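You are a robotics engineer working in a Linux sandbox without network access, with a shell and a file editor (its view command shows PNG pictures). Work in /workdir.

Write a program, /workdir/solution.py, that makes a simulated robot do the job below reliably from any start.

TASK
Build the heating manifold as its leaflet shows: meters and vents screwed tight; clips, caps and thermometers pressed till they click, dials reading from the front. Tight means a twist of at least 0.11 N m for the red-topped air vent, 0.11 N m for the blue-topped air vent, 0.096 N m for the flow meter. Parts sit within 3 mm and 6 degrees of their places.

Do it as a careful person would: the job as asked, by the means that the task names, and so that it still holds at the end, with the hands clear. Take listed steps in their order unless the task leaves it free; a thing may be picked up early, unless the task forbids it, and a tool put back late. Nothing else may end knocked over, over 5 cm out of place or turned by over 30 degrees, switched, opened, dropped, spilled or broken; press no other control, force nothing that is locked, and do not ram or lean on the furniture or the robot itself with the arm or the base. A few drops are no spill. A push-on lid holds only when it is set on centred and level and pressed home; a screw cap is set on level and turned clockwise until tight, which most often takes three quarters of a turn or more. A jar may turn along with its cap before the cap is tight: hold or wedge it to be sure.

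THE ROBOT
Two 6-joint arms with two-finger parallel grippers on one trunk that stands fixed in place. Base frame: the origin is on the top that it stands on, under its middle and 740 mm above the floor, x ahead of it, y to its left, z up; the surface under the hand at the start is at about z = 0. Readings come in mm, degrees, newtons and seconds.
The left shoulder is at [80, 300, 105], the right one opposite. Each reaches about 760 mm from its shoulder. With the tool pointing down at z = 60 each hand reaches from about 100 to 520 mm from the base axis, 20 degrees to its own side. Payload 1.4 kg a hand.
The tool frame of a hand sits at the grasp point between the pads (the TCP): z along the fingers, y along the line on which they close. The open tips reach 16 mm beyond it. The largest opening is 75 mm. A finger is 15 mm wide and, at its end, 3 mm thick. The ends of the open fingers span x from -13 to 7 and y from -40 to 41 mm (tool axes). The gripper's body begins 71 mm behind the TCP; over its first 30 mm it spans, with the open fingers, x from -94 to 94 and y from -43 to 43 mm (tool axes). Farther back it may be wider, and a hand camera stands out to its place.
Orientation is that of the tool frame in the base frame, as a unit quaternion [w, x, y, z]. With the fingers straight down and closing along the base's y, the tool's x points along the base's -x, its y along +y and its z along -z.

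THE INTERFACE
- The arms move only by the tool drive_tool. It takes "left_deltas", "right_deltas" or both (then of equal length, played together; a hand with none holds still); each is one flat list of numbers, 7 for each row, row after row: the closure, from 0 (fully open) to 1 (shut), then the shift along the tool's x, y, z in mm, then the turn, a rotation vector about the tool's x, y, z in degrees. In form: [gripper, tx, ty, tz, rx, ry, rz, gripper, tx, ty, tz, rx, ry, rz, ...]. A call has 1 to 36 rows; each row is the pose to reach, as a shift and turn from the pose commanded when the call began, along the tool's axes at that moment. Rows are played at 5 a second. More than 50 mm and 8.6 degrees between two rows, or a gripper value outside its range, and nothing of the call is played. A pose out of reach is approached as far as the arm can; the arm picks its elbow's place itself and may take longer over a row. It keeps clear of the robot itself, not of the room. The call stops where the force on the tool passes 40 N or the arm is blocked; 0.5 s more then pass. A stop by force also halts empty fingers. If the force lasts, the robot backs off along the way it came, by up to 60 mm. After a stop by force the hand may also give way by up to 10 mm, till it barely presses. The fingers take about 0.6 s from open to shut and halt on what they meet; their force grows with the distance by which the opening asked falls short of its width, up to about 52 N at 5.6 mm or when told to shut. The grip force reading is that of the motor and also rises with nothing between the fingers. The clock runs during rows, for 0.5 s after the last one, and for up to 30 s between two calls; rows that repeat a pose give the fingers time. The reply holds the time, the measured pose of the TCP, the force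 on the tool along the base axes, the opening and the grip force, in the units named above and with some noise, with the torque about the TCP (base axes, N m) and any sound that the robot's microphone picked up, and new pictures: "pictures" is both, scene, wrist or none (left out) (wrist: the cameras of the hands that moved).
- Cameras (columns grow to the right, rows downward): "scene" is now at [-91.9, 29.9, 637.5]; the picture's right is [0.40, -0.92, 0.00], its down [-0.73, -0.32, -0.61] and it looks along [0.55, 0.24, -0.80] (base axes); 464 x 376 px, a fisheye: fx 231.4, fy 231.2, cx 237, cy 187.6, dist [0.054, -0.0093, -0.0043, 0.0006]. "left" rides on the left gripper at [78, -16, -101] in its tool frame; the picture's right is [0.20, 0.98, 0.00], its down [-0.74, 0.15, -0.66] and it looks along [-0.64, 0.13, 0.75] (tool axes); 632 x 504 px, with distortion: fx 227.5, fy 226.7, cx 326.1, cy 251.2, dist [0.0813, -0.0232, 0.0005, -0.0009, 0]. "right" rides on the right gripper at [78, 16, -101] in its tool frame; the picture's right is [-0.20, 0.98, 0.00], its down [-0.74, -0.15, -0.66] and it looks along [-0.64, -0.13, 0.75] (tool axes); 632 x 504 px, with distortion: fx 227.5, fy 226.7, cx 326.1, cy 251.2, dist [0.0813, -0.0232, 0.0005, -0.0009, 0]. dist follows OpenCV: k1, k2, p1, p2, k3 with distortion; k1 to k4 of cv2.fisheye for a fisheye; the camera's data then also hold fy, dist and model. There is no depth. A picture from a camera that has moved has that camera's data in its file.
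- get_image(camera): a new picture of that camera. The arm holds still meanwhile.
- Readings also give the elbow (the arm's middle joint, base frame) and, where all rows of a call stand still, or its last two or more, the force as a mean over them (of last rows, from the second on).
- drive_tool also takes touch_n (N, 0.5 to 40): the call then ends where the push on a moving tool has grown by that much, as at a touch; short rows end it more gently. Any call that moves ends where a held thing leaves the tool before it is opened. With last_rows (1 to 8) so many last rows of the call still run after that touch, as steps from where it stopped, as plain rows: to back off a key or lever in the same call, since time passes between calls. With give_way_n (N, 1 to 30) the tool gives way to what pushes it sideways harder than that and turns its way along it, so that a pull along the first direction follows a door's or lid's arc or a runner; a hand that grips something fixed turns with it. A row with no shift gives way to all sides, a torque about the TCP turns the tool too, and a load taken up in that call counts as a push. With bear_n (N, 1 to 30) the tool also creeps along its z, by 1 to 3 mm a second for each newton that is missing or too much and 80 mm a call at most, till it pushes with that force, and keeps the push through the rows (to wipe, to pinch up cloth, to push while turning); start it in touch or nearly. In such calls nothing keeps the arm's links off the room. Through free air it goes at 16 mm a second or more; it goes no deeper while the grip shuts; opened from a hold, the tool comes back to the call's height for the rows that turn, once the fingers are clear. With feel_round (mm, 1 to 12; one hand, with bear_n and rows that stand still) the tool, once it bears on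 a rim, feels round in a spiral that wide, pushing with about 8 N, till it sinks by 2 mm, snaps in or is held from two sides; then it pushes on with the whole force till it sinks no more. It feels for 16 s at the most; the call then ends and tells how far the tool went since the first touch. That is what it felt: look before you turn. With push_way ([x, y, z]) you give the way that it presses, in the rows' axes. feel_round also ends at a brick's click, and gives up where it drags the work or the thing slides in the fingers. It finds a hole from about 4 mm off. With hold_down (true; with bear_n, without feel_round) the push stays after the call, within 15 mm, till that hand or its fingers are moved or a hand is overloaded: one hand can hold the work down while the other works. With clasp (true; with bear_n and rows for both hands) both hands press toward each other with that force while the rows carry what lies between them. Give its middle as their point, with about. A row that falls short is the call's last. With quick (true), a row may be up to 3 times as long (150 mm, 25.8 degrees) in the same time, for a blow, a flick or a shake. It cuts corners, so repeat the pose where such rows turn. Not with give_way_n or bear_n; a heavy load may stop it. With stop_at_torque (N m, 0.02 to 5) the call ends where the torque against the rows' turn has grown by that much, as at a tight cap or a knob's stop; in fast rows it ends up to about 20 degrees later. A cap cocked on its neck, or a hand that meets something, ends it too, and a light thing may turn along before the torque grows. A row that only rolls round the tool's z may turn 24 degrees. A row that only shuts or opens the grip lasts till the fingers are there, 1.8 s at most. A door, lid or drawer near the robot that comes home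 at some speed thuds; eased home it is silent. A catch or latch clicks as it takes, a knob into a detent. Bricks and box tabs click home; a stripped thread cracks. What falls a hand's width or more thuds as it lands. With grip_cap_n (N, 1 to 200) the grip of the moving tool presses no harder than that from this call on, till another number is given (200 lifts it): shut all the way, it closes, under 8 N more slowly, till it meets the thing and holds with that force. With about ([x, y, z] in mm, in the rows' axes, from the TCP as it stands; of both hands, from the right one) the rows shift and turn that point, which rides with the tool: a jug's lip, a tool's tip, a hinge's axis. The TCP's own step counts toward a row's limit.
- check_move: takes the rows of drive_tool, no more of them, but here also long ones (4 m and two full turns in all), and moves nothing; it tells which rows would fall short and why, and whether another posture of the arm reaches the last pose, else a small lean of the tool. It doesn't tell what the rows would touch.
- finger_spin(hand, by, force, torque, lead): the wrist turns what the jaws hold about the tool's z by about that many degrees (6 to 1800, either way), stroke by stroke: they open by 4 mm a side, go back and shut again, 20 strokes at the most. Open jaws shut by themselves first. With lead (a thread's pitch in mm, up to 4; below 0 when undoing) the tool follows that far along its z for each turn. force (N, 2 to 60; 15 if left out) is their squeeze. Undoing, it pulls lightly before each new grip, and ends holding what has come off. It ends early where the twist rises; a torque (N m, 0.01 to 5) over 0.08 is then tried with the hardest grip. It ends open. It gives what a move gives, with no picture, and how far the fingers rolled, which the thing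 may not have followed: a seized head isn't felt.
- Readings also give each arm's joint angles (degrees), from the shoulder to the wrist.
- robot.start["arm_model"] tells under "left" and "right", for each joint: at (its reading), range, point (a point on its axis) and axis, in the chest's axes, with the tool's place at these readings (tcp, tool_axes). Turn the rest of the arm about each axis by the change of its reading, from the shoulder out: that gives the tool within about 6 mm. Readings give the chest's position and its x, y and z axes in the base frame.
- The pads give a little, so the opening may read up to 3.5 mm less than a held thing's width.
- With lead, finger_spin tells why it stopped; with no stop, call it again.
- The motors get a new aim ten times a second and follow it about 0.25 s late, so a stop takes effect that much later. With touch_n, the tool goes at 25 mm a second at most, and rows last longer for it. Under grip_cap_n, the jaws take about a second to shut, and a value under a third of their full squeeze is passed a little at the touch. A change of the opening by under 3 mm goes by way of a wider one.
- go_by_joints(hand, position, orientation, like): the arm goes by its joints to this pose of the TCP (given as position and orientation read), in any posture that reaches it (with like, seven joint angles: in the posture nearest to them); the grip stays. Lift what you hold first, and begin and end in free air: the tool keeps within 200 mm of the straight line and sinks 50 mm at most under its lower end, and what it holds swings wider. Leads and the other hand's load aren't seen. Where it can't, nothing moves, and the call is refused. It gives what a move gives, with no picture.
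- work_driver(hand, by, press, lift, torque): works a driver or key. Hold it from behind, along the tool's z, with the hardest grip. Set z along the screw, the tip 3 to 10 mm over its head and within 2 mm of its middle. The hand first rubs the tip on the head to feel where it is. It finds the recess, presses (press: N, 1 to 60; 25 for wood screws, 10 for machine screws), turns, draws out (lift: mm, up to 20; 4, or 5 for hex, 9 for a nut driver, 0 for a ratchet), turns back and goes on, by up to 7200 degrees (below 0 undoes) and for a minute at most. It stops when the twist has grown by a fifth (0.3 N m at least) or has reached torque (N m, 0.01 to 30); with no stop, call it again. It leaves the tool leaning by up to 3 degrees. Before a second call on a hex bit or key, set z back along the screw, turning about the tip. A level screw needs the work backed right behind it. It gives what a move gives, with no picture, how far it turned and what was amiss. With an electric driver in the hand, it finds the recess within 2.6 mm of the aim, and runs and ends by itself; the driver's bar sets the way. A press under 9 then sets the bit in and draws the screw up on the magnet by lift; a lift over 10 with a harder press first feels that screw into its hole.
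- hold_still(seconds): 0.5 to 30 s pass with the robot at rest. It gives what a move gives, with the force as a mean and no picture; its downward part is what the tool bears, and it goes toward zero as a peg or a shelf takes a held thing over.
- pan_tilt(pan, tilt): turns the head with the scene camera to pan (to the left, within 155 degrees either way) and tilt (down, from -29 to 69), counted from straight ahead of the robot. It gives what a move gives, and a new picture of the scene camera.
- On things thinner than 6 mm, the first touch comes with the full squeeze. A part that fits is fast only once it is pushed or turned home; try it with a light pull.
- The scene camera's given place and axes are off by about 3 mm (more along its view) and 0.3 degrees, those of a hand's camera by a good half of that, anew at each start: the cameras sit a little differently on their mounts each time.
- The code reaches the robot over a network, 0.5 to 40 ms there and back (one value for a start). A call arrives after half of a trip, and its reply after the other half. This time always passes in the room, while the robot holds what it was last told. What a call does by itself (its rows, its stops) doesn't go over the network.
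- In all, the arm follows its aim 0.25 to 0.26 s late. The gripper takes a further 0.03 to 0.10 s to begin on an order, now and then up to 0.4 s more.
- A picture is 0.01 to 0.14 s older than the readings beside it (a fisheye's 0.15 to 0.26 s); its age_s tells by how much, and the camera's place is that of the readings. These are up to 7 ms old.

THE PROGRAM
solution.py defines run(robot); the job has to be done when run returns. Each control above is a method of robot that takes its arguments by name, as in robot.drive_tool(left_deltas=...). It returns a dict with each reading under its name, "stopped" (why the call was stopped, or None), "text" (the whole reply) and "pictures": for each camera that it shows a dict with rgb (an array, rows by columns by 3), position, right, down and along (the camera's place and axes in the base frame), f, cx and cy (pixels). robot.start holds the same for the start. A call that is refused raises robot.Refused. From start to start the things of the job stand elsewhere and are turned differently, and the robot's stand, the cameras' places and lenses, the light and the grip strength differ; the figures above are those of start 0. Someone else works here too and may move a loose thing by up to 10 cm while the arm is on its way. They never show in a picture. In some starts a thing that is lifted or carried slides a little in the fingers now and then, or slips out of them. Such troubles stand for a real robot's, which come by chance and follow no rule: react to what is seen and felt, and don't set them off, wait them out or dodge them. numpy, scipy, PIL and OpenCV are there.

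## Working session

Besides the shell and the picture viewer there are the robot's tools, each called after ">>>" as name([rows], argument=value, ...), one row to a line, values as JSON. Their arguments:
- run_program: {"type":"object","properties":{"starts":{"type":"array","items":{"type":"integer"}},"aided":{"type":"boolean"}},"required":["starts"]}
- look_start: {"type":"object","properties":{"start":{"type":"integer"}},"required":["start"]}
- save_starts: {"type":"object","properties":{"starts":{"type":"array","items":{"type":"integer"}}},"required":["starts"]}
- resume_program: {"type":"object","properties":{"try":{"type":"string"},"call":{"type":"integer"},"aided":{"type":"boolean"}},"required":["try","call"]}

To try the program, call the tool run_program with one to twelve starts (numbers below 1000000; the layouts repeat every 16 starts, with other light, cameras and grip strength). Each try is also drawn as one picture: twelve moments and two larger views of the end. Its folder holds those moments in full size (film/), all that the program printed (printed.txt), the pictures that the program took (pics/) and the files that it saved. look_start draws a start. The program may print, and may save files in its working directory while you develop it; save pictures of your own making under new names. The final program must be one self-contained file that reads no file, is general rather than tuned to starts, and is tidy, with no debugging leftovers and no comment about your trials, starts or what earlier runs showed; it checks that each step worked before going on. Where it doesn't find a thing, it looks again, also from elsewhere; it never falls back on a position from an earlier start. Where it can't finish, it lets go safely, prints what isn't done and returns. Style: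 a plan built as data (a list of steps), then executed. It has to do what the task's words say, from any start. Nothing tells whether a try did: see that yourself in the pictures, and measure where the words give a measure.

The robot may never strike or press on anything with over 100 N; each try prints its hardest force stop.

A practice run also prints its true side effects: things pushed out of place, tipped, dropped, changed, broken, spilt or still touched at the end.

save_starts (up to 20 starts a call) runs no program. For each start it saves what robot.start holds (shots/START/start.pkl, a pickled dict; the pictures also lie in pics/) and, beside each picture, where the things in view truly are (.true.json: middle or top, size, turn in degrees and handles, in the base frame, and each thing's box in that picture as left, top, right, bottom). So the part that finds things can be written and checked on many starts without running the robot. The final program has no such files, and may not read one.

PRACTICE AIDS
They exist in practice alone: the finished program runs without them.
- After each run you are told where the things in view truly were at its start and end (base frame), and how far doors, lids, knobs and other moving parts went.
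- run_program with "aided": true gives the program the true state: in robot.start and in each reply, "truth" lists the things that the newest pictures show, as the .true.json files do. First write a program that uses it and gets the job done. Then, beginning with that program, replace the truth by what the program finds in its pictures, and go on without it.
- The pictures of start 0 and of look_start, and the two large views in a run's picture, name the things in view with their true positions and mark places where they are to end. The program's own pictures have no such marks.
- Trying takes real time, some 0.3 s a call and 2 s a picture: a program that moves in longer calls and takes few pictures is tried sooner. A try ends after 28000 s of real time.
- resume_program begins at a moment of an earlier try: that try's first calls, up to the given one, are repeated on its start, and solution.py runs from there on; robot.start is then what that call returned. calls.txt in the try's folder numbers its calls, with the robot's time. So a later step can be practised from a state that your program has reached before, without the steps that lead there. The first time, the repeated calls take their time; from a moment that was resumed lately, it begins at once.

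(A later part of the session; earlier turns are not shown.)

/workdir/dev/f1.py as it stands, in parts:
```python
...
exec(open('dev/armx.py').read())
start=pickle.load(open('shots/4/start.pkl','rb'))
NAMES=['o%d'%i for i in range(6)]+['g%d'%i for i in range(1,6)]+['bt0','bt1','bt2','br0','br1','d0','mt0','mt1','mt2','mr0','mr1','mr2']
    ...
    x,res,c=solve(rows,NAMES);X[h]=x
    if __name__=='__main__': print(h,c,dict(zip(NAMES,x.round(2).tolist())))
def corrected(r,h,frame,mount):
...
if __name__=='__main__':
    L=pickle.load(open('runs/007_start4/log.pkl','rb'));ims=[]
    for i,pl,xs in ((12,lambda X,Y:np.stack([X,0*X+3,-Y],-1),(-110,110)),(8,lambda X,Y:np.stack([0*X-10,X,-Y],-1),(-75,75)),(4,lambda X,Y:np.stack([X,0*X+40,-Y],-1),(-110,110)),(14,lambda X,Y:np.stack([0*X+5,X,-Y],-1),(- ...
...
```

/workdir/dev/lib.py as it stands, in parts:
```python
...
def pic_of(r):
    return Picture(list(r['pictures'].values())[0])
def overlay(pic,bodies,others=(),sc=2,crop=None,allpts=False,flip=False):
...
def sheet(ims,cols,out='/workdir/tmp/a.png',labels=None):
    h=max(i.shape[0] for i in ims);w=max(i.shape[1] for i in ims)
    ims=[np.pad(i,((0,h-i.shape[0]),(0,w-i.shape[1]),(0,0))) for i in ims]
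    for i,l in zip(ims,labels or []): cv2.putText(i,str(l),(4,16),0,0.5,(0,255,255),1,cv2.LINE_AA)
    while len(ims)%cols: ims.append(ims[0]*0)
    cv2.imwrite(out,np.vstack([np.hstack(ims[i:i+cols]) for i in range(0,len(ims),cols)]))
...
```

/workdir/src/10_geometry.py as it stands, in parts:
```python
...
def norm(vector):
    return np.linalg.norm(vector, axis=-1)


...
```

>>> run_program(starts=[0,1,2,3,5,6,9,10], aided=true)

```text
start 0: the program ran to its end; ended at 56 s after 17 calls; force stops 0; side effects: none; picture: runs/008_start0/film.png
truly, at the start (base frame, mm): red-ended manifold bar middle [364.0, 610.0, 42.0], turned 0.0 degrees; blue-ended manifold bar middle [263.0, 718.0, 37.0], turned 11.0 degrees; valve insert middle [536.0, -78.0, 10.0], turned -94.0 degrees; valve insert middle [225.0, -248.0, 15.0], turned -29.0 degrees; bar clip middle [265.0, 13.0, 42.0], turned -90.0 degrees; bar clip middle [265.0, -49.0, 42.0], turned -90.0 degrees; bar clip middle [250.0, -101.0, 42.0], turned 91.0 degrees; bar clip middle [265.0, -173.0, 42.0], turned -90.0 degrees; flow meter middle [400.0, 13.0, 38.0], turned -90.0 degrees; flow meter middle [400.0, -49.0, 38.0], turned -90.0 degrees; flow meter middle [400.0, -111.0, 38.0], turned -90.0 degrees; valve cap middle [467.0, 13.0, 32.0], turned -90.0 degrees; valve cap middle [458.0, -39.0, 32.0], turned -56.0 degrees; valve cap middle [455.0, -104.0, 32.0], turned 100.0 degrees; red-topped air vent middle [644.0, -124.0, 30.0], turned 58.0 degrees; blue-topped air vent middle [124.0, -175.0, 30.0], turned -77.0 degrees
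truly, at the end (base frame, mm): red-ended manifold bar middle [364.0, 610.0, 42.0], turned 0.0 degrees; blue-ended manifold bar middle [263.0, 718.0, 37.0], turned 11.0 degrees; valve insert middle [168.0, 310.0, 15.0], turned -92.0 degrees; valve insert middle [225.0, -248.0, 15.0], turned -29.0 degrees; bar clip middle [265.0, 13.0, 42.0], turned -90.0 degrees; bar clip middle [265.0, -49.0, 42.0], turned -90.0 degrees; bar clip middle [250.0, -101.0, 42.0], turned 91.0 degrees; bar clip middle [265.0, -173.0, 42.0], turned -90.0 degrees; flow meter middle [400.0, 13.0, 38.0], turned -90.0 degrees; flow meter middle [400.0, -49.0, 38.0], turned -90.0 degrees; flow meter middle [400.0, -111.0, 38.0], turned -90.0 degrees; valve cap middle [467.0, 13.0, 32.0], turned -90.0 degrees; valve cap middle [458.0, -39.0, 32.0], turned -56.0 degrees; valve cap middle [455.0, -104.0, 32.0], turned 100.0 degrees; red-topped air vent middle [644.0, -124.0, 30.0], turned 58.0 degrees; blue-topped air vent middle [124.0, -175.0, 30.0], turned -77.0 degrees
end

start 1: the program ran to its end; ended at 55 s after 17 calls; force stops 0; side effects: none; picture: runs/008_start1/film.png
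truly, at the start (base frame, mm): red-ended manifold bar middle [290.0, 531.0, 37.0], turned -1.0 degrees; blue-ended manifold bar middle [364.0, 330.0, 42.0], turned 0.0 degrees; valve insert middle [151.0, -222.0, 15.0], turned -120.0 degrees; valve insert middle [198.0, -41.0, 15.0], turned -177.0 degrees; bar clip middle [265.0, -187.0, 42.0], turned -90.0 degrees; bar clip middle [273.0, -236.0, 42.0], turned -81.0 degrees; bar clip middle [265.0, -311.0, 42.0], turned -90.0 degrees; bar clip middle [265.0, -373.0, 42.0], turned -90.0 degrees; flow meter middle [400.0, -187.0, 38.0], turned -90.0 degrees; flow meter middle [400.0, -249.0, 38.0], turned -90.0 degrees; flow meter middle [400.0, -311.0, 38.0], turned -90.0 degrees; valve cap middle [467.0, -187.0, 32.0], turned -90.0 degrees; valve cap middle [467.0, -249.0, 32.0], turned -90.0 degrees; valve cap middle [486.0, -317.0, 32.0], turned 86.0 degrees; red-topped air vent middle [279.0, -465.0, 14.0], turned 10.0 degrees; blue-topped air vent middle [552.0, -247.0, 30.0], turned 91.0 degrees
truly, at the end (base frame, mm): red-ended manifold bar middle [290.0, 531.0, 37.0], turned -1.0 degrees; blue-ended manifold bar middle [364.0, 330.0, 42.0], turned 0.0 degrees; valve insert middle [156.0, -339.0, 15.0], turned -84.0 degrees; valve insert middle [151.0, -222.0, 15.0], turned -120.0 degrees; bar clip middle [265.0, -187.0, 42.0], turned -90.0 degrees; bar clip middle [273.0, -236.0, 42.0], turned -81.0 degrees; bar clip middle [265.0, -311.0, 42.0], turned -90.0 degrees; bar clip middle [265.0, -373.0, 42.0], turned -90.0 degrees; flow meter middle [400.0, -187.0, 38.0], turned -90.0 degrees; flow meter middle [400.0, -249.0, 38.0], turned -90.0 degrees; flow meter middle [400.0, -311.0, 38.0], turned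 -90.0 degrees; valve cap middle [467.0, -187.0, 32.0], turned -90.0 degrees; valve cap middle [467.0, -249.0, 32.0], turned -90.0 degrees; valve cap middle [486.0, -317.0, 32.0], turned 86.0 degrees; red-topped air vent middle [279.0, -465.0, 14.0], turned 10.0 degrees; blue-topped air vent middle [552.0, -247.0, 30.0], turned 91.0 degrees
end

start 2: the program ran to its end; ended at 57 s after 17 calls; force stops 0; side effects: none; picture: runs/008_start2/film.png
truly, at the start (base frame, mm): red-ended manifold bar middle [349.0, 306.0, 42.0], turned 2.0 degrees; blue-ended manifold bar middle [351.0, 226.0, 42.0], turned 2.0 degrees; valve insert middle [166.0, -218.0, 15.0], turned -180.0 degrees; valve insert middle [196.0, -306.0, 15.0], turned -34.0 degrees; valve insert middle [162.0, -443.0, 15.0], turned -163.0 degrees; bar clip middle [265.0, -287.0, 42.0], turned -90.0 degrees; bar clip middle [265.0, -349.0, 42.0], turned -90.0 degrees; bar clip middle [265.0, -411.0, 42.0], turned -90.0 degrees; bar clip middle [245.0, -478.0, 42.0], turned -121.0 degrees; flow meter middle [400.0, -287.0, 38.0], turned -90.0 degrees; flow meter middle [400.0, -349.0, 38.0], turned -90.0 degrees; flow meter middle [400.0, -411.0, 38.0], turned -90.0 degrees; valve cap middle [467.0, -287.0, 32.0], turned -90.0 degrees; valve cap middle [448.0, -348.0, 32.0], turned -17.0 degrees; valve cap middle [467.0, -411.0, 32.0], turned -90.0 degrees; red-topped air vent middle [115.0, -520.0, 30.0], turned 68.0 degrees
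truly, at the end (base frame, mm): red-ended manifold bar middle [349.0, 306.0, 42.0], turned 2.0 degrees; blue-ended manifold bar middle [351.0, 226.0, 42.0], turned 2.0 degrees; valve insert middle [166.0, -218.0, 15.0], turned -180.0 degrees; valve insert middle [196.0, -306.0, 15.0], turned -34.0 degrees; bar clip middle [265.0, -287.0, 42.0], turned -90.0 degrees; bar clip middle [265.0, -349.0, 42.0], turned -90.0 degrees; bar clip middle [265.0, -411.0, 42.0], turned -90.0 degrees; bar clip middle [245.0, -478.0, 42.0], turned -121.0 degrees; flow meter middle [400.0, -287.0, 38.0], turned -90.0 degrees; flow meter middle [400.0, -349.0, 38.0], turned -90.0 degrees; flow meter middle [400.0, -411.0, 38.0], turned -90.0 degrees; valve cap middle [467.0, -287.0, 32.0], turned -90.0 degrees; valve cap middle [448.0, -348.0, 32.0], turned -17.0 degrees; valve cap middle [467.0, -411.0, 32.0], turned -90.0 degrees; red-topped air vent middle [115.0, -520.0, 30.0], turned 68.0 degrees; blue-topped air vent middle [562.0, -453.0, 30.0], turned -62.0 degrees
end

start 3: the program ran to its end; ended at 55 s after 17 calls; force stops 0; side effects: none; picture: runs/008_start3/film.png
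truly, at the start (base frame, mm): red-ended manifold bar middle [394.0, 466.0, 37.0], turned 9.0 degrees; blue-ended manifold bar middle [357.0, 327.0, 42.0], turned -3.0 degrees; valve insert middle [289.0, -424.0, 15.0], turned 85.0 degrees; valve insert middle [602.0, -415.0, 15.0], turned -136.0 degrees; bar clip middle [265.0, -187.0, 42.0], turned -90.0 degrees; bar clip middle [285.0, -237.0, 42.0], turned -95.0 degrees; bar clip middle [265.0, -311.0, 42.0], turned -90.0 degrees; bar clip middle [280.0, -359.0, 42.0], turned -52.0 degrees; flow meter middle [400.0, -187.0, 38.0], turned -90.0 degrees; flow meter middle [400.0, -249.0, 38.0], turned -90.0 degrees; flow meter middle [400.0, -311.0, 38.0], turned -90.0 degrees; valve cap middle [467.0, -187.0, 32.0], turned -90.0 degrees; valve cap middle [467.0, -249.0, 32.0], turned -90.0 degrees; valve cap middle [467.0, -311.0, 32.0], turned -90.0 degrees; red-topped air vent middle [154.0, -229.0, 30.0], turned -178.0 degrees; blue-topped air vent middle [575.0, -329.0, 30.0], turned 85.0 degrees
truly, at the end (base frame, mm): red-ended manifold bar middle [394.0, 466.0, 37.0], turned 9.0 degrees; blue-ended manifold bar middle [357.0, 327.0, 42.0], turned -3.0 degrees; valve insert middle [203.0, -42.0, 15.0], turned -44.0 degrees; valve insert middle [289.0, -424.0, 15.0], turned 85.0 degrees; bar clip middle [265.0, -187.0, 42.0], turned -90.0 degrees; bar clip middle [285.0, -237.0, 42.0], turned -95.0 degrees; bar clip middle [265.0, -311.0, 42.0], turned -90.0 degrees; bar clip middle [280.0, -359.0, 42.0], turned -52.0 degrees; flow meter middle [400.0, -187.0, 38.0], turned -90.0 degrees; flow meter middle [400.0, -249.0, 38.0], turned -90.0 degrees; flow meter middle [400.0, -311.0, 38.0], turned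 -90.0 degrees; valve cap middle [467.0, -187.0, 32.0], turned -90.0 degrees; valve cap middle [467.0, -249.0, 32.0], turned -90.0 degrees; valve cap middle [467.0, -311.0, 32.0], turned -90.0 degrees; red-topped air vent middle [154.0, -229.0, 30.0], turned -178.0 degrees; blue-topped air vent middle [575.0, -329.0, 30.0], turned 85.0 degrees
end

start 5: the program ran to its end; ended at 55 s after 17 calls; force stops 0; side effects: none; picture: runs/008_start5/film.png
truly, at the start (base frame, mm): red-ended manifold bar middle [319.0, 464.0, 42.0], turned 13.0 degrees; blue-ended manifold bar middle [337.0, 386.0, 42.0], turned 13.0 degrees; valve insert middle [475.0, 179.0, 15.0], turned 35.0 degrees; valve insert middle [554.0, -262.0, 15.0], turned 172.0 degrees; valve insert middle [485.0, -23.0, 15.0], turned -145.0 degrees; bar clip middle [265.0, -137.0, 42.0], turned -90.0 degrees; bar clip middle [247.0, -192.0, 42.0], turned 56.0 degrees; bar clip middle [265.0, -261.0, 42.0], turned -90.0 degrees; bar clip middle [251.0, -381.0, 23.0], turned -175.0 degrees; flow meter middle [400.0, -137.0, 38.0], turned -90.0 degrees; flow meter middle [400.0, -199.0, 38.0], turned -90.0 degrees; flow meter middle [400.0, -261.0, 38.0], turned -90.0 degrees; valve cap middle [467.0, -137.0, 32.0], turned -90.0 degrees; valve cap middle [467.0, -199.0, 32.0], turned -90.0 degrees; valve cap middle [467.0, -261.0, 32.0], turned -90.0 degrees; red-topped air vent middle [569.0, -203.0, 30.0], turned -146.0 degrees
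truly, at the end (base frame, mm): red-ended manifold bar middle [319.0, 464.0, 42.0], turned 13.0 degrees; blue-ended manifold bar middle [337.0, 386.0, 42.0], turned 13.0 degrees; valve insert middle [475.0, 179.0, 15.0], turned 35.0 degrees; valve insert middle [485.0, -23.0, 15.0], turned -145.0 degrees; bar clip middle [265.0, -137.0, 42.0], turned -90.0 degrees; bar clip middle [247.0, -192.0, 42.0], turned 56.0 degrees; bar clip middle [265.0, -261.0, 42.0], turned -90.0 degrees; bar clip middle [251.0, -381.0, 23.0], turned -175.0 degrees; flow meter middle [400.0, -137.0, 38.0], turned -90.0 degrees; flow meter middle [400.0, -199.0, 38.0], turned -90.0 degrees; flow meter middle [400.0, -261.0, 38.0], turned -90.0 degrees; valve cap middle [467.0, -137.0, 32.0], turned -90.0 degrees; valve cap middle [467.0, -199.0, 32.0], turned -90.0 degrees; valve cap middle [467.0, -261.0, 32.0], turned -90.0 degrees; red-topped air vent middle [569.0, -203.0, 30.0], turned -146.0 degrees; blue-topped air vent middle [554.0, -378.0, 30.0], turned 121.0 degrees
end

start 6: the program ran to its end; ended at 56 s after 17 calls; force stops 0; side effects: none; picture: runs/008_start6/film.png
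truly, at the start (base frame, mm): red-ended manifold bar middle [359.0, 704.0, 37.0], turned 54.0 degrees; blue-ended manifold bar middle [364.0, 530.0, 42.0], turned 0.0 degrees; valve insert middle [208.0, 105.0, 15.0], turned -118.0 degrees; valve insert middle [566.0, -42.0, 15.0], turned 49.0 degrees; valve insert middle [138.0, -172.0, 15.0], turned 86.0 degrees; bar clip middle [265.0, 13.0, 42.0], turned -90.0 degrees; bar clip middle [265.0, -49.0, 42.0], turned -90.0 degrees; bar clip middle [248.0, -97.0, 42.0], turned -152.0 degrees; bar clip middle [265.0, -173.0, 42.0], turned -90.0 degrees; flow meter middle [400.0, 13.0, 38.0], turned -90.0 degrees; flow meter middle [400.0, -49.0, 38.0], turned -90.0 degrees; flow meter middle [400.0, -111.0, 38.0], turned -90.0 degrees; valve cap middle [453.0, 10.0, 32.0], turned 133.0 degrees; valve cap middle [467.0, -49.0, 32.0], turned -90.0 degrees; valve cap middle [467.0, -111.0, 32.0], turned -90.0 degrees; red-topped air vent middle [638.0, -41.0, 30.0], turned -134.0 degrees
truly, at the end (base frame, mm): blue-ended manifold bar middle [364.0, 530.0, 42.0], turned 0.0 degrees; valve insert middle [208.0, 105.0, 15.0], turned -118.0 degrees; valve insert middle [138.0, -172.0, 15.0], turned 86.0 degrees; bar clip middle [265.0, 13.0, 42.0], turned -90.0 degrees; bar clip middle [265.0, -49.0, 42.0], turned -90.0 degrees; bar clip middle [248.0, -97.0, 42.0], turned -152.0 degrees; bar clip middle [265.0, -173.0, 42.0], turned -90.0 degrees; flow meter middle [400.0, 13.0, 38.0], turned -90.0 degrees; flow meter middle [400.0, -49.0, 38.0], turned -90.0 degrees; flow meter middle [400.0, -111.0, 38.0], turned -90.0 degrees; valve cap middle [453.0, 10.0, 32.0], turned 133.0 degrees; valve cap middle [467.0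, -49.0, 32.0], turned -90.0 degrees; valve cap middle [467.0, -111.0, 32.0], turned -90.0 degrees; red-topped air vent middle [638.0, -41.0, 30.0], turned -134.0 degrees; blue-topped air vent middle [581.0, -205.0, 30.0], turned -139.0 degrees; dial thermometer middle [415.0, 452.0, 22.0], turned -90.0 degrees
end

start 9: the program ran to its end; ended at 56 s after 17 calls; force stops 0; side effects: none; picture: runs/008_start9/film.png
truly, at the start (base frame, mm): red-ended manifold bar middle [338.0, 528.0, 42.0], turned 0.0 degrees; blue-ended manifold bar middle [339.0, 448.0, 42.0], turned 0.0 degrees; valve insert middle [229.0, -362.0, 15.0], turned 164.0 degrees; bar clip middle [248.0, -84.0, 42.0], turned 67.0 degrees; bar clip middle [265.0, -149.0, 42.0], turned -90.0 degrees; bar clip middle [263.0, -194.0, 42.0], turned 175.0 degrees; bar clip middle [265.0, -273.0, 42.0], turned -90.0 degrees; flow meter middle [400.0, -87.0, 38.0], turned -90.0 degrees; flow meter middle [400.0, -149.0, 38.0], turned -90.0 degrees; flow meter middle [400.0, -211.0, 38.0], turned -90.0 degrees; valve cap middle [467.0, -87.0, 32.0], turned -90.0 degrees; valve cap middle [467.0, -149.0, 32.0], turned -90.0 degrees; valve cap middle [467.0, -211.0, 32.0], turned -90.0 degrees; red-topped air vent middle [569.0, -125.0, 30.0], turned -139.0 degrees; blue-topped air vent middle [565.0, -263.0, 14.0], turned 90.0 degrees; dial thermometer middle [390.0, 370.0, 22.0], turned -90.0 degrees
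truly, at the end (base frame, mm): red-ended manifold bar middle [338.0, 528.0, 42.0], turned 0.0 degrees; blue-ended manifold bar middle [339.0, 448.0, 42.0], turned 0.0 degrees; valve insert middle [229.0, -362.0, 15.0], turned 164.0 degrees; valve insert middle [200.0, 145.0, 15.0], turned 136.0 degrees; bar clip middle [248.0, -84.0, 42.0], turned 67.0 degrees; bar clip middle [265.0, -149.0, 42.0], turned -90.0 degrees; bar clip middle [263.0, -194.0, 42.0], turned 175.0 degrees; bar clip middle [265.0, -273.0, 42.0], turned -90.0 degrees; flow meter middle [400.0, -87.0, 38.0], turned -90.0 degrees; flow meter middle [400.0, -149.0, 38.0], turned -90.0 degrees; flow meter middle [400.0, -211.0, 38.0], turned -90.0 degrees; valve cap middle [467.0, -87.0, 32.0], turned -90.0 degrees; valve cap middle [467.0, -149.0, 32.0], turned -90.0 degrees; valve cap middle [467.0, -211.0, 32.0], turned -90.0 degrees; red-topped air vent middle [569.0, -125.0, 30.0], turned -139.0 degrees; blue-topped air vent middle [565.0, -263.0, 14.0], turned 90.0 degrees
end

start 10: the program ran to its end; ended at 57 s after 17 calls; force stops 0; side effects: none; picture: runs/008_start10/film.png
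truly, at the start (base frame, mm): red-ended manifold bar middle [375.0, 686.0, 37.0], turned 153.0 degrees; blue-ended manifold bar middle [337.0, 524.0, 42.0], turned 3.0 degrees; valve insert middle [163.0, -23.0, 15.0], turned -125.0 degrees; valve insert middle [580.0, -25.0, 15.0], turned 146.0 degrees; valve insert middle [335.0, -111.0, 20.0], turned -90.0 degrees; bar clip middle [265.0, 13.0, 42.0], turned -90.0 degrees; bar clip middle [265.0, -49.0, 42.0], turned -90.0 degrees; bar clip middle [265.0, -111.0, 42.0], turned -90.0 degrees; bar clip middle [265.0, -173.0, 42.0], turned -90.0 degrees; flow meter middle [400.0, 13.0, 38.0], turned -90.0 degrees; flow meter middle [400.0, -49.0, 38.0], turned -90.0 degrees; flow meter middle [400.0, -111.0, 38.0], turned -90.0 degrees; valve cap middle [467.0, -4.0, 32.0], turned 179.0 degrees; valve cap middle [467.0, -49.0, 32.0], turned -90.0 degrees; valve cap middle [479.0, -111.0, 32.0], turned 165.0 degrees; red-topped air vent middle [196.0, -104.0, 30.0], turned 156.0 degrees
truly, at the end (base frame, mm): red-ended manifold bar middle [375.0, 686.0, 37.0], turned 153.0 degrees; blue-ended manifold bar middle [337.0, 524.0, 42.0], turned 3.0 degrees; valve insert middle [163.0, -23.0, 15.0], turned -125.0 degrees; bar clip middle [265.0, 13.0, 42.0], turned -90.0 degrees; bar clip middle [265.0, -49.0, 42.0], turned -90.0 degrees; bar clip middle [265.0, -111.0, 42.0], turned -90.0 degrees; bar clip middle [265.0, -173.0, 42.0], turned -90.0 degrees; flow meter middle [400.0, 13.0, 38.0], turned -90.0 degrees; flow meter middle [400.0, -49.0, 38.0], turned -90.0 degrees; flow meter middle [400.0, -111.0, 38.0], turned -90.0 degrees; valve cap middle [467.0, -4.0, 32.0], turned 179.0 degrees; valve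 cap middle [467.0, -49.0, 32.0], turned -90.0 degrees; valve cap middle [479.0, -111.0, 32.0], turned 165.0 degrees; red-topped air vent middle [196.0, -104.0, 30.0], turned 156.0 degrees; blue-topped air vent middle [158.0, -233.0, 30.0], turned -102.0 degrees; dial thermometer middle [393.0, 450.0, 22.0], turned -87.0 degrees
end
```

```bash
ls /workdir/runs
```

```text
002_start1
003_start4
004_start4
005_start4
006_start4
007_start4
008_start0
008_start1
008_start10
008_start2
008_start3
008_start5
008_start6
008_start9
```

>>> run_program(starts=[4,7,8,11,12,13,14,15], aided=true)

```text
start 4: the program ran to its end; ended at 55 s after 17 calls; force stops 0; side effects: none; picture: runs/009_start4/film.png
truly, at the start (base frame, mm): red-ended manifold bar middle [356.0, 479.0, 42.0], turned -1.0 degrees; blue-ended manifold bar middle [355.0, 399.0, 42.0], turned -1.0 degrees; valve insert middle [200.0, -175.0, 15.0], turned 146.0 degrees; valve insert middle [279.0, -414.0, 15.0], turned 89.0 degrees; bar clip middle [276.0, -129.0, 42.0], turned 164.0 degrees; bar clip middle [265.0, -199.0, 42.0], turned -90.0 degrees; bar clip middle [265.0, -261.0, 42.0], turned -90.0 degrees; bar clip middle [265.0, -323.0, 42.0], turned -90.0 degrees; flow meter middle [400.0, -137.0, 38.0], turned -90.0 degrees; flow meter middle [400.0, -199.0, 38.0], turned -90.0 degrees; flow meter middle [400.0, -261.0, 38.0], turned -90.0 degrees; valve cap middle [485.0, -131.0, 32.0], turned -94.0 degrees; valve cap middle [467.0, -199.0, 32.0], turned -90.0 degrees; valve cap middle [467.0, -261.0, 32.0], turned -90.0 degrees; red-topped air vent middle [483.0, -58.0, 30.0], turned 158.0 degrees; blue-topped air vent middle [153.0, -199.0, 30.0], turned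 68.0 degrees
truly, at the end (base frame, mm): red-ended manifold bar middle [356.0, 479.0, 42.0], turned -1.0 degrees; blue-ended manifold bar middle [355.0, 399.0, 42.0], turned -1.0 degrees; valve insert middle [200.0, -175.0, 15.0], turned 146.0 degrees; valve insert middle [279.0, -414.0, 15.0], turned 89.0 degrees; bar clip middle [276.0, -129.0, 42.0], turned 164.0 degrees; bar clip middle [265.0, -199.0, 42.0], turned -90.0 degrees; bar clip middle [265.0, -261.0, 42.0], turned -90.0 degrees; bar clip middle [265.0, -323.0, 42.0], turned -90.0 degrees; flow meter middle [400.0, -137.0, 38.0], turned -90.0 degrees; flow meter middle [400.0, -199.0, 38.0], turned -90.0 degrees; flow meter middle [400.0, -261.0, 38.0], turned -90.0 degrees; valve cap middle [485.0, -131.0, 32.0], turned -94.0 degrees; valve cap middle [467.0, -199.0, 32.0], turned -90.0 degrees; valve cap middle [467.0, -261.0, 32.0], turned -90.0 degrees; red-topped air vent middle [483.0, -58.0, 30.0], turned 158.0 degrees; blue-topped air vent middle [153.0, -199.0, 30.0], turned 68.0 degrees
end

start 7: the program ran to its end; ended at 56 s after 17 calls; force stops 0; side effects: none; picture: runs/009_start7/film.png
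truly, at the start (base frame, mm): red-ended manifold bar middle [341.0, 613.0, 42.0], turned 2.0 degrees; blue-ended manifold bar middle [343.0, 533.0, 42.0], turned 2.0 degrees; valve insert middle [139.0, 159.0, 15.0], turned -66.0 degrees; valve insert middle [202.0, 121.0, 15.0], turned -38.0 degrees; bar clip middle [265.0, 13.0, 42.0], turned -90.0 degrees; bar clip middle [265.0, -49.0, 42.0], turned -90.0 degrees; bar clip middle [263.0, -95.0, 42.0], turned 95.0 degrees; bar clip middle [257.0, -168.0, 42.0], turned 20.0 degrees; flow meter middle [400.0, 13.0, 38.0], turned -90.0 degrees; flow meter middle [400.0, -49.0, 38.0], turned -90.0 degrees; flow meter middle [400.0, -111.0, 38.0], turned -90.0 degrees; valve cap middle [467.0, 13.0, 32.0], turned -90.0 degrees; valve cap middle [454.0, -57.0, 32.0], turned -29.0 degrees; valve cap middle [467.0, -111.0, 32.0], turned -90.0 degrees; red-topped air vent middle [198.0, -35.0, 30.0], turned -10.0 degrees; blue-topped air vent middle [171.0, -198.0, 30.0], turned 68.0 degrees
truly, at the end (base frame, mm): red-ended manifold bar middle [341.0, 613.0, 42.0], turned 2.0 degrees; blue-ended manifold bar middle [343.0, 533.0, 42.0], turned 2.0 degrees; valve insert middle [139.0, 159.0, 15.0], turned -66.0 degrees; valve insert middle [151.0, 81.0, 15.0], turned 38.0 degrees; bar clip middle [265.0, 13.0, 42.0], turned -90.0 degrees; bar clip middle [265.0, -49.0, 42.0], turned -90.0 degrees; bar clip middle [263.0, -95.0, 42.0], turned 95.0 degrees; bar clip middle [257.0, -168.0, 42.0], turned 20.0 degrees; flow meter middle [400.0, 13.0, 38.0], turned -90.0 degrees; flow meter middle [400.0, -49.0, 38.0], turned -90.0 degrees; flow meter middle [400.0, -111.0, 38.0], turned -90.0 degrees; valve cap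 middle [467.0, 13.0, 32.0], turned -90.0 degrees; valve cap middle [454.0, -57.0, 32.0], turned -29.0 degrees; valve cap middle [467.0, -111.0, 32.0], turned -90.0 degrees; red-topped air vent middle [198.0, -35.0, 30.0], turned -10.0 degrees; blue-topped air vent middle [171.0, -198.0, 30.0], turned 68.0 degrees
end

start 8: the program ran to its end; ended at 56 s after 17 calls; force stops 0; side effects: none; picture: runs/009_start8/film.png
truly, at the start (base frame, mm): red-ended manifold bar middle [336.0, 604.0, 42.0], turned 2.0 degrees; blue-ended manifold bar middle [338.0, 524.0, 42.0], turned 2.0 degrees; valve insert middle [457.0, 138.0, 15.0], turned -93.0 degrees; valve insert middle [363.0, -231.0, 15.0], turned -3.0 degrees; bar clip middle [247.0, 5.0, 42.0], turned 143.0 degrees; bar clip middle [265.0, -49.0, 42.0], turned -90.0 degrees; bar clip middle [261.0, -99.0, 42.0], turned -99.0 degrees; bar clip middle [265.0, -173.0, 42.0], turned -90.0 degrees; flow meter middle [400.0, 13.0, 38.0], turned -90.0 degrees; flow meter middle [400.0, -49.0, 38.0], turned -90.0 degrees; flow meter middle [400.0, -111.0, 38.0], turned -90.0 degrees; valve cap middle [467.0, 13.0, 32.0], turned -90.0 degrees; valve cap middle [467.0, -49.0, 32.0], turned -90.0 degrees; valve cap middle [467.0, -111.0, 32.0], turned -90.0 degrees; red-topped air vent middle [603.0, -127.0, 30.0], turned 135.0 degrees; blue-topped air vent middle [145.0, -164.0, 30.0], turned -23.0 degrees
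truly, at the end (base frame, mm): red-ended manifold bar middle [336.0, 604.0, 42.0], turned 2.0 degrees; blue-ended manifold bar middle [338.0, 524.0, 42.0], turned 2.0 degrees; valve insert middle [457.0, 138.0, 15.0], turned -93.0 degrees; bar clip middle [247.0, 5.0, 42.0], turned 143.0 degrees; bar clip middle [265.0, -49.0, 42.0], turned -90.0 degrees; bar clip middle [261.0, -99.0, 42.0], turned -99.0 degrees; bar clip middle [265.0, -173.0, 42.0], turned -90.0 degrees; flow meter middle [400.0, 13.0, 38.0], turned -90.0 degrees; flow meter middle [400.0, -49.0, 38.0], turned -90.0 degrees; flow meter middle [400.0, -111.0, 38.0], turned -90.0 degrees; valve cap middle [467.0, 13.0, 32.0], turned -90.0 degrees; valve cap middle [467.0, -49.0, 32.0], turned -90.0 degrees; valve cap middle [467.0, -111.0, 32.0], turned -90.0 degrees; red-topped air vent middle [603.0, -127.0, 30.0], turned 135.0 degrees; blue-topped air vent middle [145.0, -164.0, 30.0], turned -23.0 degrees; dial thermometer middle [392.0, 448.0, 22.0], turned -88.0 degrees
end

start 11: the program ran to its end; ended at 56 s after 17 calls; force stops 0; side effects: none; picture: runs/009_start11/film.png
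truly, at the start (base frame, mm): red-ended manifold bar middle [296.0, 701.0, 37.0], turned 143.0 degrees; blue-ended manifold bar middle [301.0, 530.0, 42.0], turned 5.0 degrees; valve insert middle [196.0, -258.0, 15.0], turned 173.0 degrees; valve insert middle [426.0, 301.0, 15.0], turned 43.0 degrees; valve insert middle [51.0, -162.0, 15.0], turned -47.0 degrees; bar clip middle [215.0, 13.0, 42.0], turned -90.0 degrees; bar clip middle [215.0, -49.0, 42.0], turned -90.0 degrees; bar clip middle [215.0, -111.0, 42.0], turned -90.0 degrees; bar clip middle [197.0, -166.0, 42.0], turned -55.0 degrees; flow meter middle [350.0, 13.0, 38.0], turned -90.0 degrees; flow meter middle [350.0, -49.0, 38.0], turned -90.0 degrees; flow meter middle [350.0, -111.0, 38.0], turned -90.0 degrees; valve cap middle [417.0, 13.0, 32.0], turned -90.0 degrees; valve cap middle [417.0, -49.0, 32.0], turned -90.0 degrees; valve cap middle [417.0, -111.0, 32.0], turned -90.0 degrees; red-topped air vent middle [587.0, -122.0, 30.0], turned -89.0 degrees
truly, at the end (base frame, mm): red-ended manifold bar middle [296.0, 701.0, 37.0], turned 143.0 degrees; blue-ended manifold bar middle [301.0, 530.0, 42.0], turned 5.0 degrees; valve insert middle [196.0, -258.0, 15.0], turned 173.0 degrees; valve insert middle [426.0, 301.0, 15.0], turned 43.0 degrees; valve insert middle [51.0, -162.0, 15.0], turned -47.0 degrees; bar clip middle [215.0, 13.0, 42.0], turned -90.0 degrees; bar clip middle [215.0, -49.0, 42.0], turned -90.0 degrees; bar clip middle [215.0, -111.0, 42.0], turned -90.0 degrees; bar clip middle [197.0, -166.0, 42.0], turned -55.0 degrees; flow meter middle [350.0, 13.0, 38.0], turned -90.0 degrees; flow meter middle [350.0, -49.0, 38.0], turned -90.0 degrees; flow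 meter middle [350.0, -111.0, 38.0], turned -90.0 degrees; valve cap middle [417.0, 13.0, 32.0], turned -90.0 degrees; valve cap middle [417.0, -49.0, 32.0], turned -90.0 degrees; valve cap middle [417.0, -111.0, 32.0], turned -90.0 degrees; red-topped air vent middle [587.0, -122.0, 30.0], turned -89.0 degrees
end

start 12: the program ran to its end; ended at 57 s after 17 calls; force stops 0; side effects: none; picture: runs/009_start12/film.png
truly, at the start (base frame, mm): red-ended manifold bar middle [331.0, 630.0, 42.0], turned 4.0 degrees; blue-ended manifold bar middle [336.0, 550.0, 42.0], turned 4.0 degrees; valve insert middle [469.0, -236.0, 15.0], turned 95.0 degrees; valve insert middle [598.0, -68.0, 15.0], turned 174.0 degrees; valve insert middle [540.0, -197.0, 15.0], turned 36.0 degrees; bar clip middle [265.0, 13.0, 42.0], turned -90.0 degrees; bar clip middle [282.0, -44.0, 42.0], turned 113.0 degrees; bar clip middle [265.0, -111.0, 42.0], turned -90.0 degrees; bar clip middle [279.0, -180.0, 42.0], turned 32.0 degrees; flow meter middle [400.0, 13.0, 38.0], turned -90.0 degrees; flow meter middle [400.0, -49.0, 38.0], turned -90.0 degrees; flow meter middle [400.0, -111.0, 38.0], turned -90.0 degrees; valve cap middle [467.0, 13.0, 32.0], turned -90.0 degrees; valve cap middle [467.0, -49.0, 32.0], turned -90.0 degrees; valve cap middle [467.0, -111.0, 32.0], turned -90.0 degrees; red-topped air vent middle [556.0, -141.0, 30.0], turned -80.0 degrees
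truly, at the end (base frame, mm): red-ended manifold bar middle [331.0, 630.0, 42.0], turned 4.0 degrees; blue-ended manifold bar middle [336.0, 550.0, 42.0], turned 4.0 degrees; bar clip middle [265.0, 13.0, 42.0], turned -90.0 degrees; bar clip middle [282.0, -44.0, 42.0], turned 113.0 degrees; bar clip middle [265.0, -111.0, 42.0], turned -90.0 degrees; bar clip middle [279.0, -180.0, 42.0], turned 32.0 degrees; flow meter middle [400.0, 13.0, 38.0], turned -90.0 degrees; flow meter middle [400.0, -49.0, 38.0], turned -90.0 degrees; flow meter middle [400.0, -111.0, 38.0], turned -90.0 degrees; valve cap middle [467.0, 13.0, 32.0], turned -90.0 degrees; valve cap middle [467.0, -49.0, 32.0], turned -90.0 degrees; valve cap middle [467.0, -111.0, 32.0], turned -90.0 degrees; red-topped air vent middle [556.0, -141.0, 30.0], turned -80.0 degrees; blue-topped air vent middle [156.0, -48.0, 30.0], turned -49.0 degrees; dial thermometer middle [393.0, 475.0, 22.0], turned -86.0 degrees; dial thermometer middle [293.0, 469.0, 22.0], turned -86.0 degrees
end

start 13: the program ran to its end; ended at 56 s after 17 calls; force stops 0; side effects: none; picture: runs/009_start13/film.png
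truly, at the start (base frame, mm): red-ended manifold bar middle [352.0, 608.0, 42.0], turned -5.0 degrees; blue-ended manifold bar middle [345.0, 528.0, 42.0], turned -5.0 degrees; valve insert middle [558.0, -101.0, 15.0], turned -33.0 degrees; valve insert middle [155.0, 62.0, 15.0], turned -94.0 degrees; valve insert middle [378.0, 57.0, 15.0], turned 116.0 degrees; bar clip middle [265.0, 13.0, 42.0], turned -90.0 degrees; bar clip middle [265.0, -49.0, 42.0], turned -90.0 degrees; bar clip middle [284.0, -125.0, 42.0], turned -93.0 degrees; bar clip middle [265.0, -173.0, 42.0], turned -90.0 degrees; flow meter middle [400.0, 13.0, 38.0], turned -90.0 degrees; flow meter middle [400.0, -49.0, 38.0], turned -90.0 degrees; flow meter middle [400.0, -111.0, 38.0], turned -90.0 degrees; valve cap middle [467.0, 13.0, 32.0], turned -90.0 degrees; valve cap middle [467.0, -49.0, 32.0], turned -90.0 degrees; valve cap middle [467.0, -111.0, 32.0], turned -90.0 degrees; red-topped air vent middle [106.0, -161.0, 30.0], turned -140.0 degrees
truly, at the end (base frame, mm): red-ended manifold bar middle [352.0, 608.0, 42.0], turned -5.0 degrees; blue-ended manifold bar middle [345.0, 528.0, 42.0], turned -5.0 degrees; valve insert middle [155.0, 62.0, 15.0], turned -94.0 degrees; bar clip middle [265.0, 13.0, 42.0], turned -90.0 degrees; bar clip middle [265.0, -49.0, 42.0], turned -90.0 degrees; bar clip middle [284.0, -125.0, 42.0], turned -93.0 degrees; bar clip middle [265.0, -173.0, 42.0], turned -90.0 degrees; flow meter middle [400.0, 13.0, 38.0], turned -90.0 degrees; flow meter middle [400.0, -49.0, 38.0], turned -90.0 degrees; flow meter middle [400.0, -111.0, 38.0], turned -90.0 degrees; valve cap middle [467.0, 13.0, 32.0], turned -90.0 degrees; valve cap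 middle [467.0, -49.0, 32.0], turned -90.0 degrees; valve cap middle [467.0, -111.0, 32.0], turned -90.0 degrees; red-topped air vent middle [106.0, -161.0, 30.0], turned -140.0 degrees; blue-topped air vent middle [685.0, -142.0, 30.0], turned -117.0 degrees; dial thermometer middle [390.0, 446.0, 22.0], turned -95.0 degrees
end

start 14: the program ran to its end; ended at 56 s after 17 calls; force stops 0; side effects: none; picture: runs/009_start14/film.png
truly, at the start (base frame, mm): red-ended manifold bar middle [336.0, 511.0, 42.0], turned 2.0 degrees; blue-ended manifold bar middle [339.0, 431.0, 42.0], turned 2.0 degrees; valve insert middle [161.0, -243.0, 15.0], turned 172.0 degrees; valve insert middle [335.0, -149.0, 20.0], turned -90.0 degrees; valve insert middle [372.0, -321.0, 15.0], turned 176.0 degrees; bar clip middle [265.0, -87.0, 42.0], turned -90.0 degrees; bar clip middle [265.0, -149.0, 42.0], turned -90.0 degrees; bar clip middle [265.0, -211.0, 42.0], turned -90.0 degrees; bar clip middle [265.0, -273.0, 42.0], turned -90.0 degrees; flow meter middle [400.0, -87.0, 38.0], turned -90.0 degrees; flow meter middle [400.0, -149.0, 38.0], turned -90.0 degrees; flow meter middle [400.0, -211.0, 38.0], turned -90.0 degrees; valve cap middle [467.0, -87.0, 32.0], turned -90.0 degrees; valve cap middle [467.0, -149.0, 32.0], turned -90.0 degrees; valve cap middle [485.0, -214.0, 32.0], turned -1.0 degrees; red-topped air vent middle [260.0, -350.0, 30.0], turned -81.0 degrees
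truly, at the end (base frame, mm): red-ended manifold bar middle [336.0, 511.0, 42.0], turned 2.0 degrees; blue-ended manifold bar middle [339.0, 431.0, 42.0], turned 2.0 degrees; valve insert middle [161.0, -243.0, 15.0], turned 172.0 degrees; bar clip middle [265.0, -87.0, 42.0], turned -90.0 degrees; bar clip middle [265.0, -149.0, 42.0], turned -90.0 degrees; bar clip middle [265.0, -211.0, 42.0], turned -90.0 degrees; bar clip middle [265.0, -273.0, 42.0], turned -90.0 degrees; flow meter middle [400.0, -87.0, 38.0], turned -90.0 degrees; flow meter middle [400.0, -149.0, 38.0], turned -90.0 degrees; flow meter middle [400.0, -211.0, 38.0], turned -90.0 degrees; valve cap middle [467.0, -87.0, 32.0], turned -90.0 degrees; valve cap middle [467.0, -149.0, 32.0], turned -90.0 degrees; valve cap middle [485.0, -214.0, 32.0], turned -1.0 degrees; red-topped air vent middle [260.0, -350.0, 30.0], turned -81.0 degrees; blue-topped air vent middle [577.0, -184.0, 30.0], turned -39.0 degrees; dial thermometer middle [392.0, 355.0, 22.0], turned -88.0 degrees
end

start 15: the program ran to its end; ended at 56 s after 17 calls; force stops 0; side effects: none; picture: runs/009_start15/film.png
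truly, at the start (base frame, mm): red-ended manifold bar middle [199.0, 630.0, 37.0], turned -5.0 degrees; blue-ended manifold bar middle [314.0, 480.0, 42.0], turned 0.0 degrees; valve insert middle [537.0, -84.0, 15.0], turned 6.0 degrees; valve insert middle [425.0, 60.0, 15.0], turned 105.0 degrees; bar clip middle [215.0, -37.0, 42.0], turned -90.0 degrees; bar clip middle [215.0, -99.0, 42.0], turned -90.0 degrees; bar clip middle [215.0, -161.0, 42.0], turned -90.0 degrees; bar clip middle [230.0, -217.0, 42.0], turned -151.0 degrees; flow meter middle [350.0, -37.0, 38.0], turned -90.0 degrees; flow meter middle [350.0, -99.0, 38.0], turned -90.0 degrees; flow meter middle [350.0, -161.0, 38.0], turned -90.0 degrees; valve cap middle [417.0, -37.0, 32.0], turned -90.0 degrees; valve cap middle [417.0, -99.0, 32.0], turned -90.0 degrees; valve cap middle [417.0, -161.0, 32.0], turned -90.0 degrees; red-topped air vent middle [502.0, -137.0, 30.0], turned 121.0 degrees; blue-topped air vent middle [489.0, -272.0, 30.0], turned -109.0 degrees
truly, at the end (base frame, mm): red-ended manifold bar middle [199.0, 630.0, 37.0], turned -5.0 degrees; blue-ended manifold bar middle [314.0, 480.0, 42.0], turned 0.0 degrees; valve insert middle [425.0, 60.0, 15.0], turned 105.0 degrees; bar clip middle [215.0, -37.0, 42.0], turned -90.0 degrees; bar clip middle [215.0, -99.0, 42.0], turned -90.0 degrees; bar clip middle [215.0, -161.0, 42.0], turned -90.0 degrees; bar clip middle [230.0, -217.0, 42.0], turned -151.0 degrees; flow meter middle [350.0, -37.0, 38.0], turned -90.0 degrees; flow meter middle [350.0, -99.0, 38.0], turned -90.0 degrees; flow meter middle [350.0, -161.0, 38.0], turned -90.0 degrees; valve cap middle [417.0, -37.0, 32.0], turned -90.0 degrees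; valve cap middle [417.0, -99.0, 32.0], turned -90.0 degrees; valve cap middle [417.0, -161.0, 32.0], turned -90.0 degrees; red-topped air vent middle [502.0, -137.0, 30.0], turned 121.0 degrees; blue-topped air vent middle [489.0, -272.0, 30.0], turned -109.0 degrees; dial thermometer middle [365.0, 402.0, 22.0], turned -90.0 degrees
end
```

```bash
cd /workdir
export OMP_NUM_THREADS=1 OPENBLAS_NUM_THREADS=1 && cat > dev/data.py <<'EOF'
from lib import *
def load(s):
    d=glob.glob('/workdir/runs/00[89]_start%d'%s)[0];L=pickle.load(open(d+'/log.pkl','rb'));st=pickle.load(open(d+'/start.pkl','rb'))
    T={}
    for r in [st]+L:
        for t in r.get('truth',[]): T[t['name'],round(t['centre'][0]/8),round(t['centre'][1]/8)]=t
    U=[]
    for t in T.values():
        if not any(u['name']==t['name'] and norm(np.array(u['centre'])-t['centre'])<9 for u in U): U.append(t)
    return st,[r for r in L if r['pictures']],U
if __name__=='__main__':
    for s in range(16):
        st,L,U=load(s);m=np.array([t['centre'] for t in U if t['name']=='flow meter'])
        print(s,len(L),len(U),'plate',m[0,0]-65,m[:,1].max()+217,'|',' '.join('%s(%d,%d,%d)%s'%(t['name'].replace('-topped air ','').replace('valve ','').replace('dial ','')[:5],*t['centre'],'L%d'%t['tilt'] if t['tilt'] else '') for t in U if 'insert' in t['name'] or 'vent' in t['name'] or 'therm' in t['name'] or t['tilt']))
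EOF
python dev/data.py
```

```text
0 13 18 plate 335.0 230.0 | inser(536,-78,10)L81 inser(225,-248,15) redve(644,-124,30) bluev(124,-175,30) therm(415,452,22) inser(168,310,15)
1 13 18 plate 335.0 30.0 | inser(151,-222,15) inser(198,-41,15) redve(279,-465,14)L90 bluev(552,-247,30) therm(415,252,22) inser(156,-339,15)
2 13 17 plate 335.0 -70.0 | inser(166,-218,15) inser(196,-306,15) inser(162,-443,15) redve(115,-520,30) bluev(562,-453,30)
3 13 20 plate 335.0 30.0 | inser(289,-424,15) inser(602,-415,15) redve(154,-229,30) bluev(575,-329,30) therm(404,246,22) therm(305,252,22) inser(203,-42,15)
4 13 18 plate 335.0 80.0 | inser(200,-175,15) inser(279,-414,15) redve(483,-58,30) bluev(153,-199,30) therm(405,321,22) inser(186,5,15)
5 13 19 plate 335.0 80.0 | inser(475,179,15) inser(554,-262,15) inser(485,-23,15) bar c(251,-381,23)L90 redve(569,-203,30) bluev(554,-378,30) therm(405,322,22) therm(307,299,22)
6 13 19 plate 335.0 230.0 | inser(208,105,15) inser(566,-42,15) inser(138,-172,15) redve(638,-41,30) bluev(581,-205,30) therm(415,452,22) therm(315,452,22)
7 13 17 plate 335.0 230.0 | inser(139,159,15) inser(202,121,15) redve(198,-35,30) bluev(171,-198,30) inser(151,81,15)Traceback (most recent call last):
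  File "/workdir/dev/data.py", line 14, in <module>
    print(s,len(L),len(U),'plate',m[0,0]-65,m[:,1].max()+217,'|',' '.join('%s(%d,%d,%d)%s'%(t['name'].replace('-topped air ','').replace('valve ','').replace('dial ','')[:5],*t['centre'],'L%d'%t['tilt'] if t['tilt'] else '') for t in U if 'insert' in t['name'] or 'vent' in t['name'] or 'therm' in t['name'] or t['tilt']))
                                                                 ~~~~~~~~^^^^^^^^^^^^^^^^^^^^^^^^^^^^^^^^^^^^^^^^^^^^^^^^^^^^^^^^^^^^^^^^^^^^^^^^^^^^^^^^^^^^^^^^^^^^^^^^^^^^^^^^^^^^^^^^^^^^^^^^^^^^^^^^^^^^^^^^^^^^^^^^^^^^^^^^^^^^^^^^^^^^^^^^^^^^^^^^^^^^^^^^^^^^^^^^^^^^^^^^^^^^^^^^^^^^^^^^^^^^^^^^^^^^^^^^^^^^^^^^^^^^^^^^
  File "/workdir/dev/data.py", line 14, in <genexpr>
    print(s,len(L),len(U),'plate',m[0,0]-65,m[:,1].max()+217,'|',' '.join('%s(%d,%d,%d)%s'%(t['name'].replace('-topped air ','').replace('valve ','').replace('dial ','')[:5],*t['centre'],'L%d'%t['tilt'] if t['tilt'] else '') for t in U if 'insert' in t['name'] or 'vent' in t['name'] or 'therm' in t['name'] or t['tilt']))
                                                                                                                                                                                                                                                                                                                       ~^^^^^^^^
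KeyError: 'tilt'
```

```bash
cd /workdir && export OMP_NUM_THREADS=1 OPENBLAS_NUM_THREADS=1 && sed -i "s/'L%d'%t\['tilt'\] if t\['tilt'\]/'L%d'%t['tilt'] if t.get('tilt')/; s/or t\['tilt'\]))/or t.get('tilt')))/" dev/data.py && python dev/data.py | tail -8; python - <<'EOF'
import sys;sys.path.insert(0,'dev')
from data import *
ims=[]
for s in (0,2,13,11):
    st,L,U=load(s);p=pic_of(L[2]);ims.append(cv2.resize(p.rgb[40:340,:,::-1].copy(),None,fx=1.7,fy=1.7,interpolation=cv2.INTER_CUBIC))
sheet(ims,2,labels=(0,2,13,11))
print([ (t['name'],t['centre']) for t in load(3)[2] if 'clip' in t['name'] or 'cap' in t['name'] or 'bar' in t['name']])
EOF
```

```text
8 13 21 plate 335.0 230.0 | inser(457,138,15) inser(363,-231,15) redve(603,-127,30) bluev(145,-164,30) therm(392,448,22) therm(292,445,22) inser(201,104,15)
9 13 18 plate 335.0 130.0 | inser(229,-362,15) redve(569,-125,30) bluev(565,-263,14)L90 therm(390,370,22) inser(200,145,15) inser(695,-139,15)
10 13 18 plate 335.0 230.0 | inser(163,-23,15) inser(580,-25,15) inser(335,-111,20) redve(196,-104,30) bluev(158,-233,30) therm(393,450,22)
11 13 17 plate 285.0 230.0 | inser(196,-258,15) inser(426,301,15) inser(51,-162,15) redve(587,-122,30) bluev(499,-35,30)
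12 13 19 plate 335.0 230.0 | inser(469,-236,15) inser(598,-68,15) inser(540,-197,15) redve(556,-141,30) bluev(156,-48,30) therm(393,475,22) therm(293,469,22)
13 13 18 plate 335.0 230.0 | inser(558,-101,15) inser(155,62,15) inser(378,57,15) redve(106,-161,30) bluev(685,-142,30) therm(390,446,22)
14 13 18 plate 335.0 130.0 | inser(161,-243,15) inser(335,-149,20) inser(372,-321,15) redve(260,-350,30) bluev(577,-184,30) therm(392,355,22)
15 13 20 plate 285.0 180.0 | inser(537,-84,15) inser(425,60,15) redve(502,-137,30) bluev(489,-272,30) therm(365,402,22) therm(265,402,22) inser(292,9,15)
[('red-ended manifold bar', [394.0, 466.0, 37.0]), ('blue-ended manifold bar', [357.0, 327.0, 42.0]), ('bar clip', [265.0, -187.0, 42.0]), ('bar clip', [285.0, -237.0, 42.0]), ('bar clip', [265.0, -311.0, 42.0]), ('bar clip', [280.0, -359.0, 42.0]), ('valve cap', [467.0, -187.0, 32.0]), ('valve cap', [467.0, -249.0, 32.0]), ('valve cap', [467.0, -311.0, 32.0])]
```

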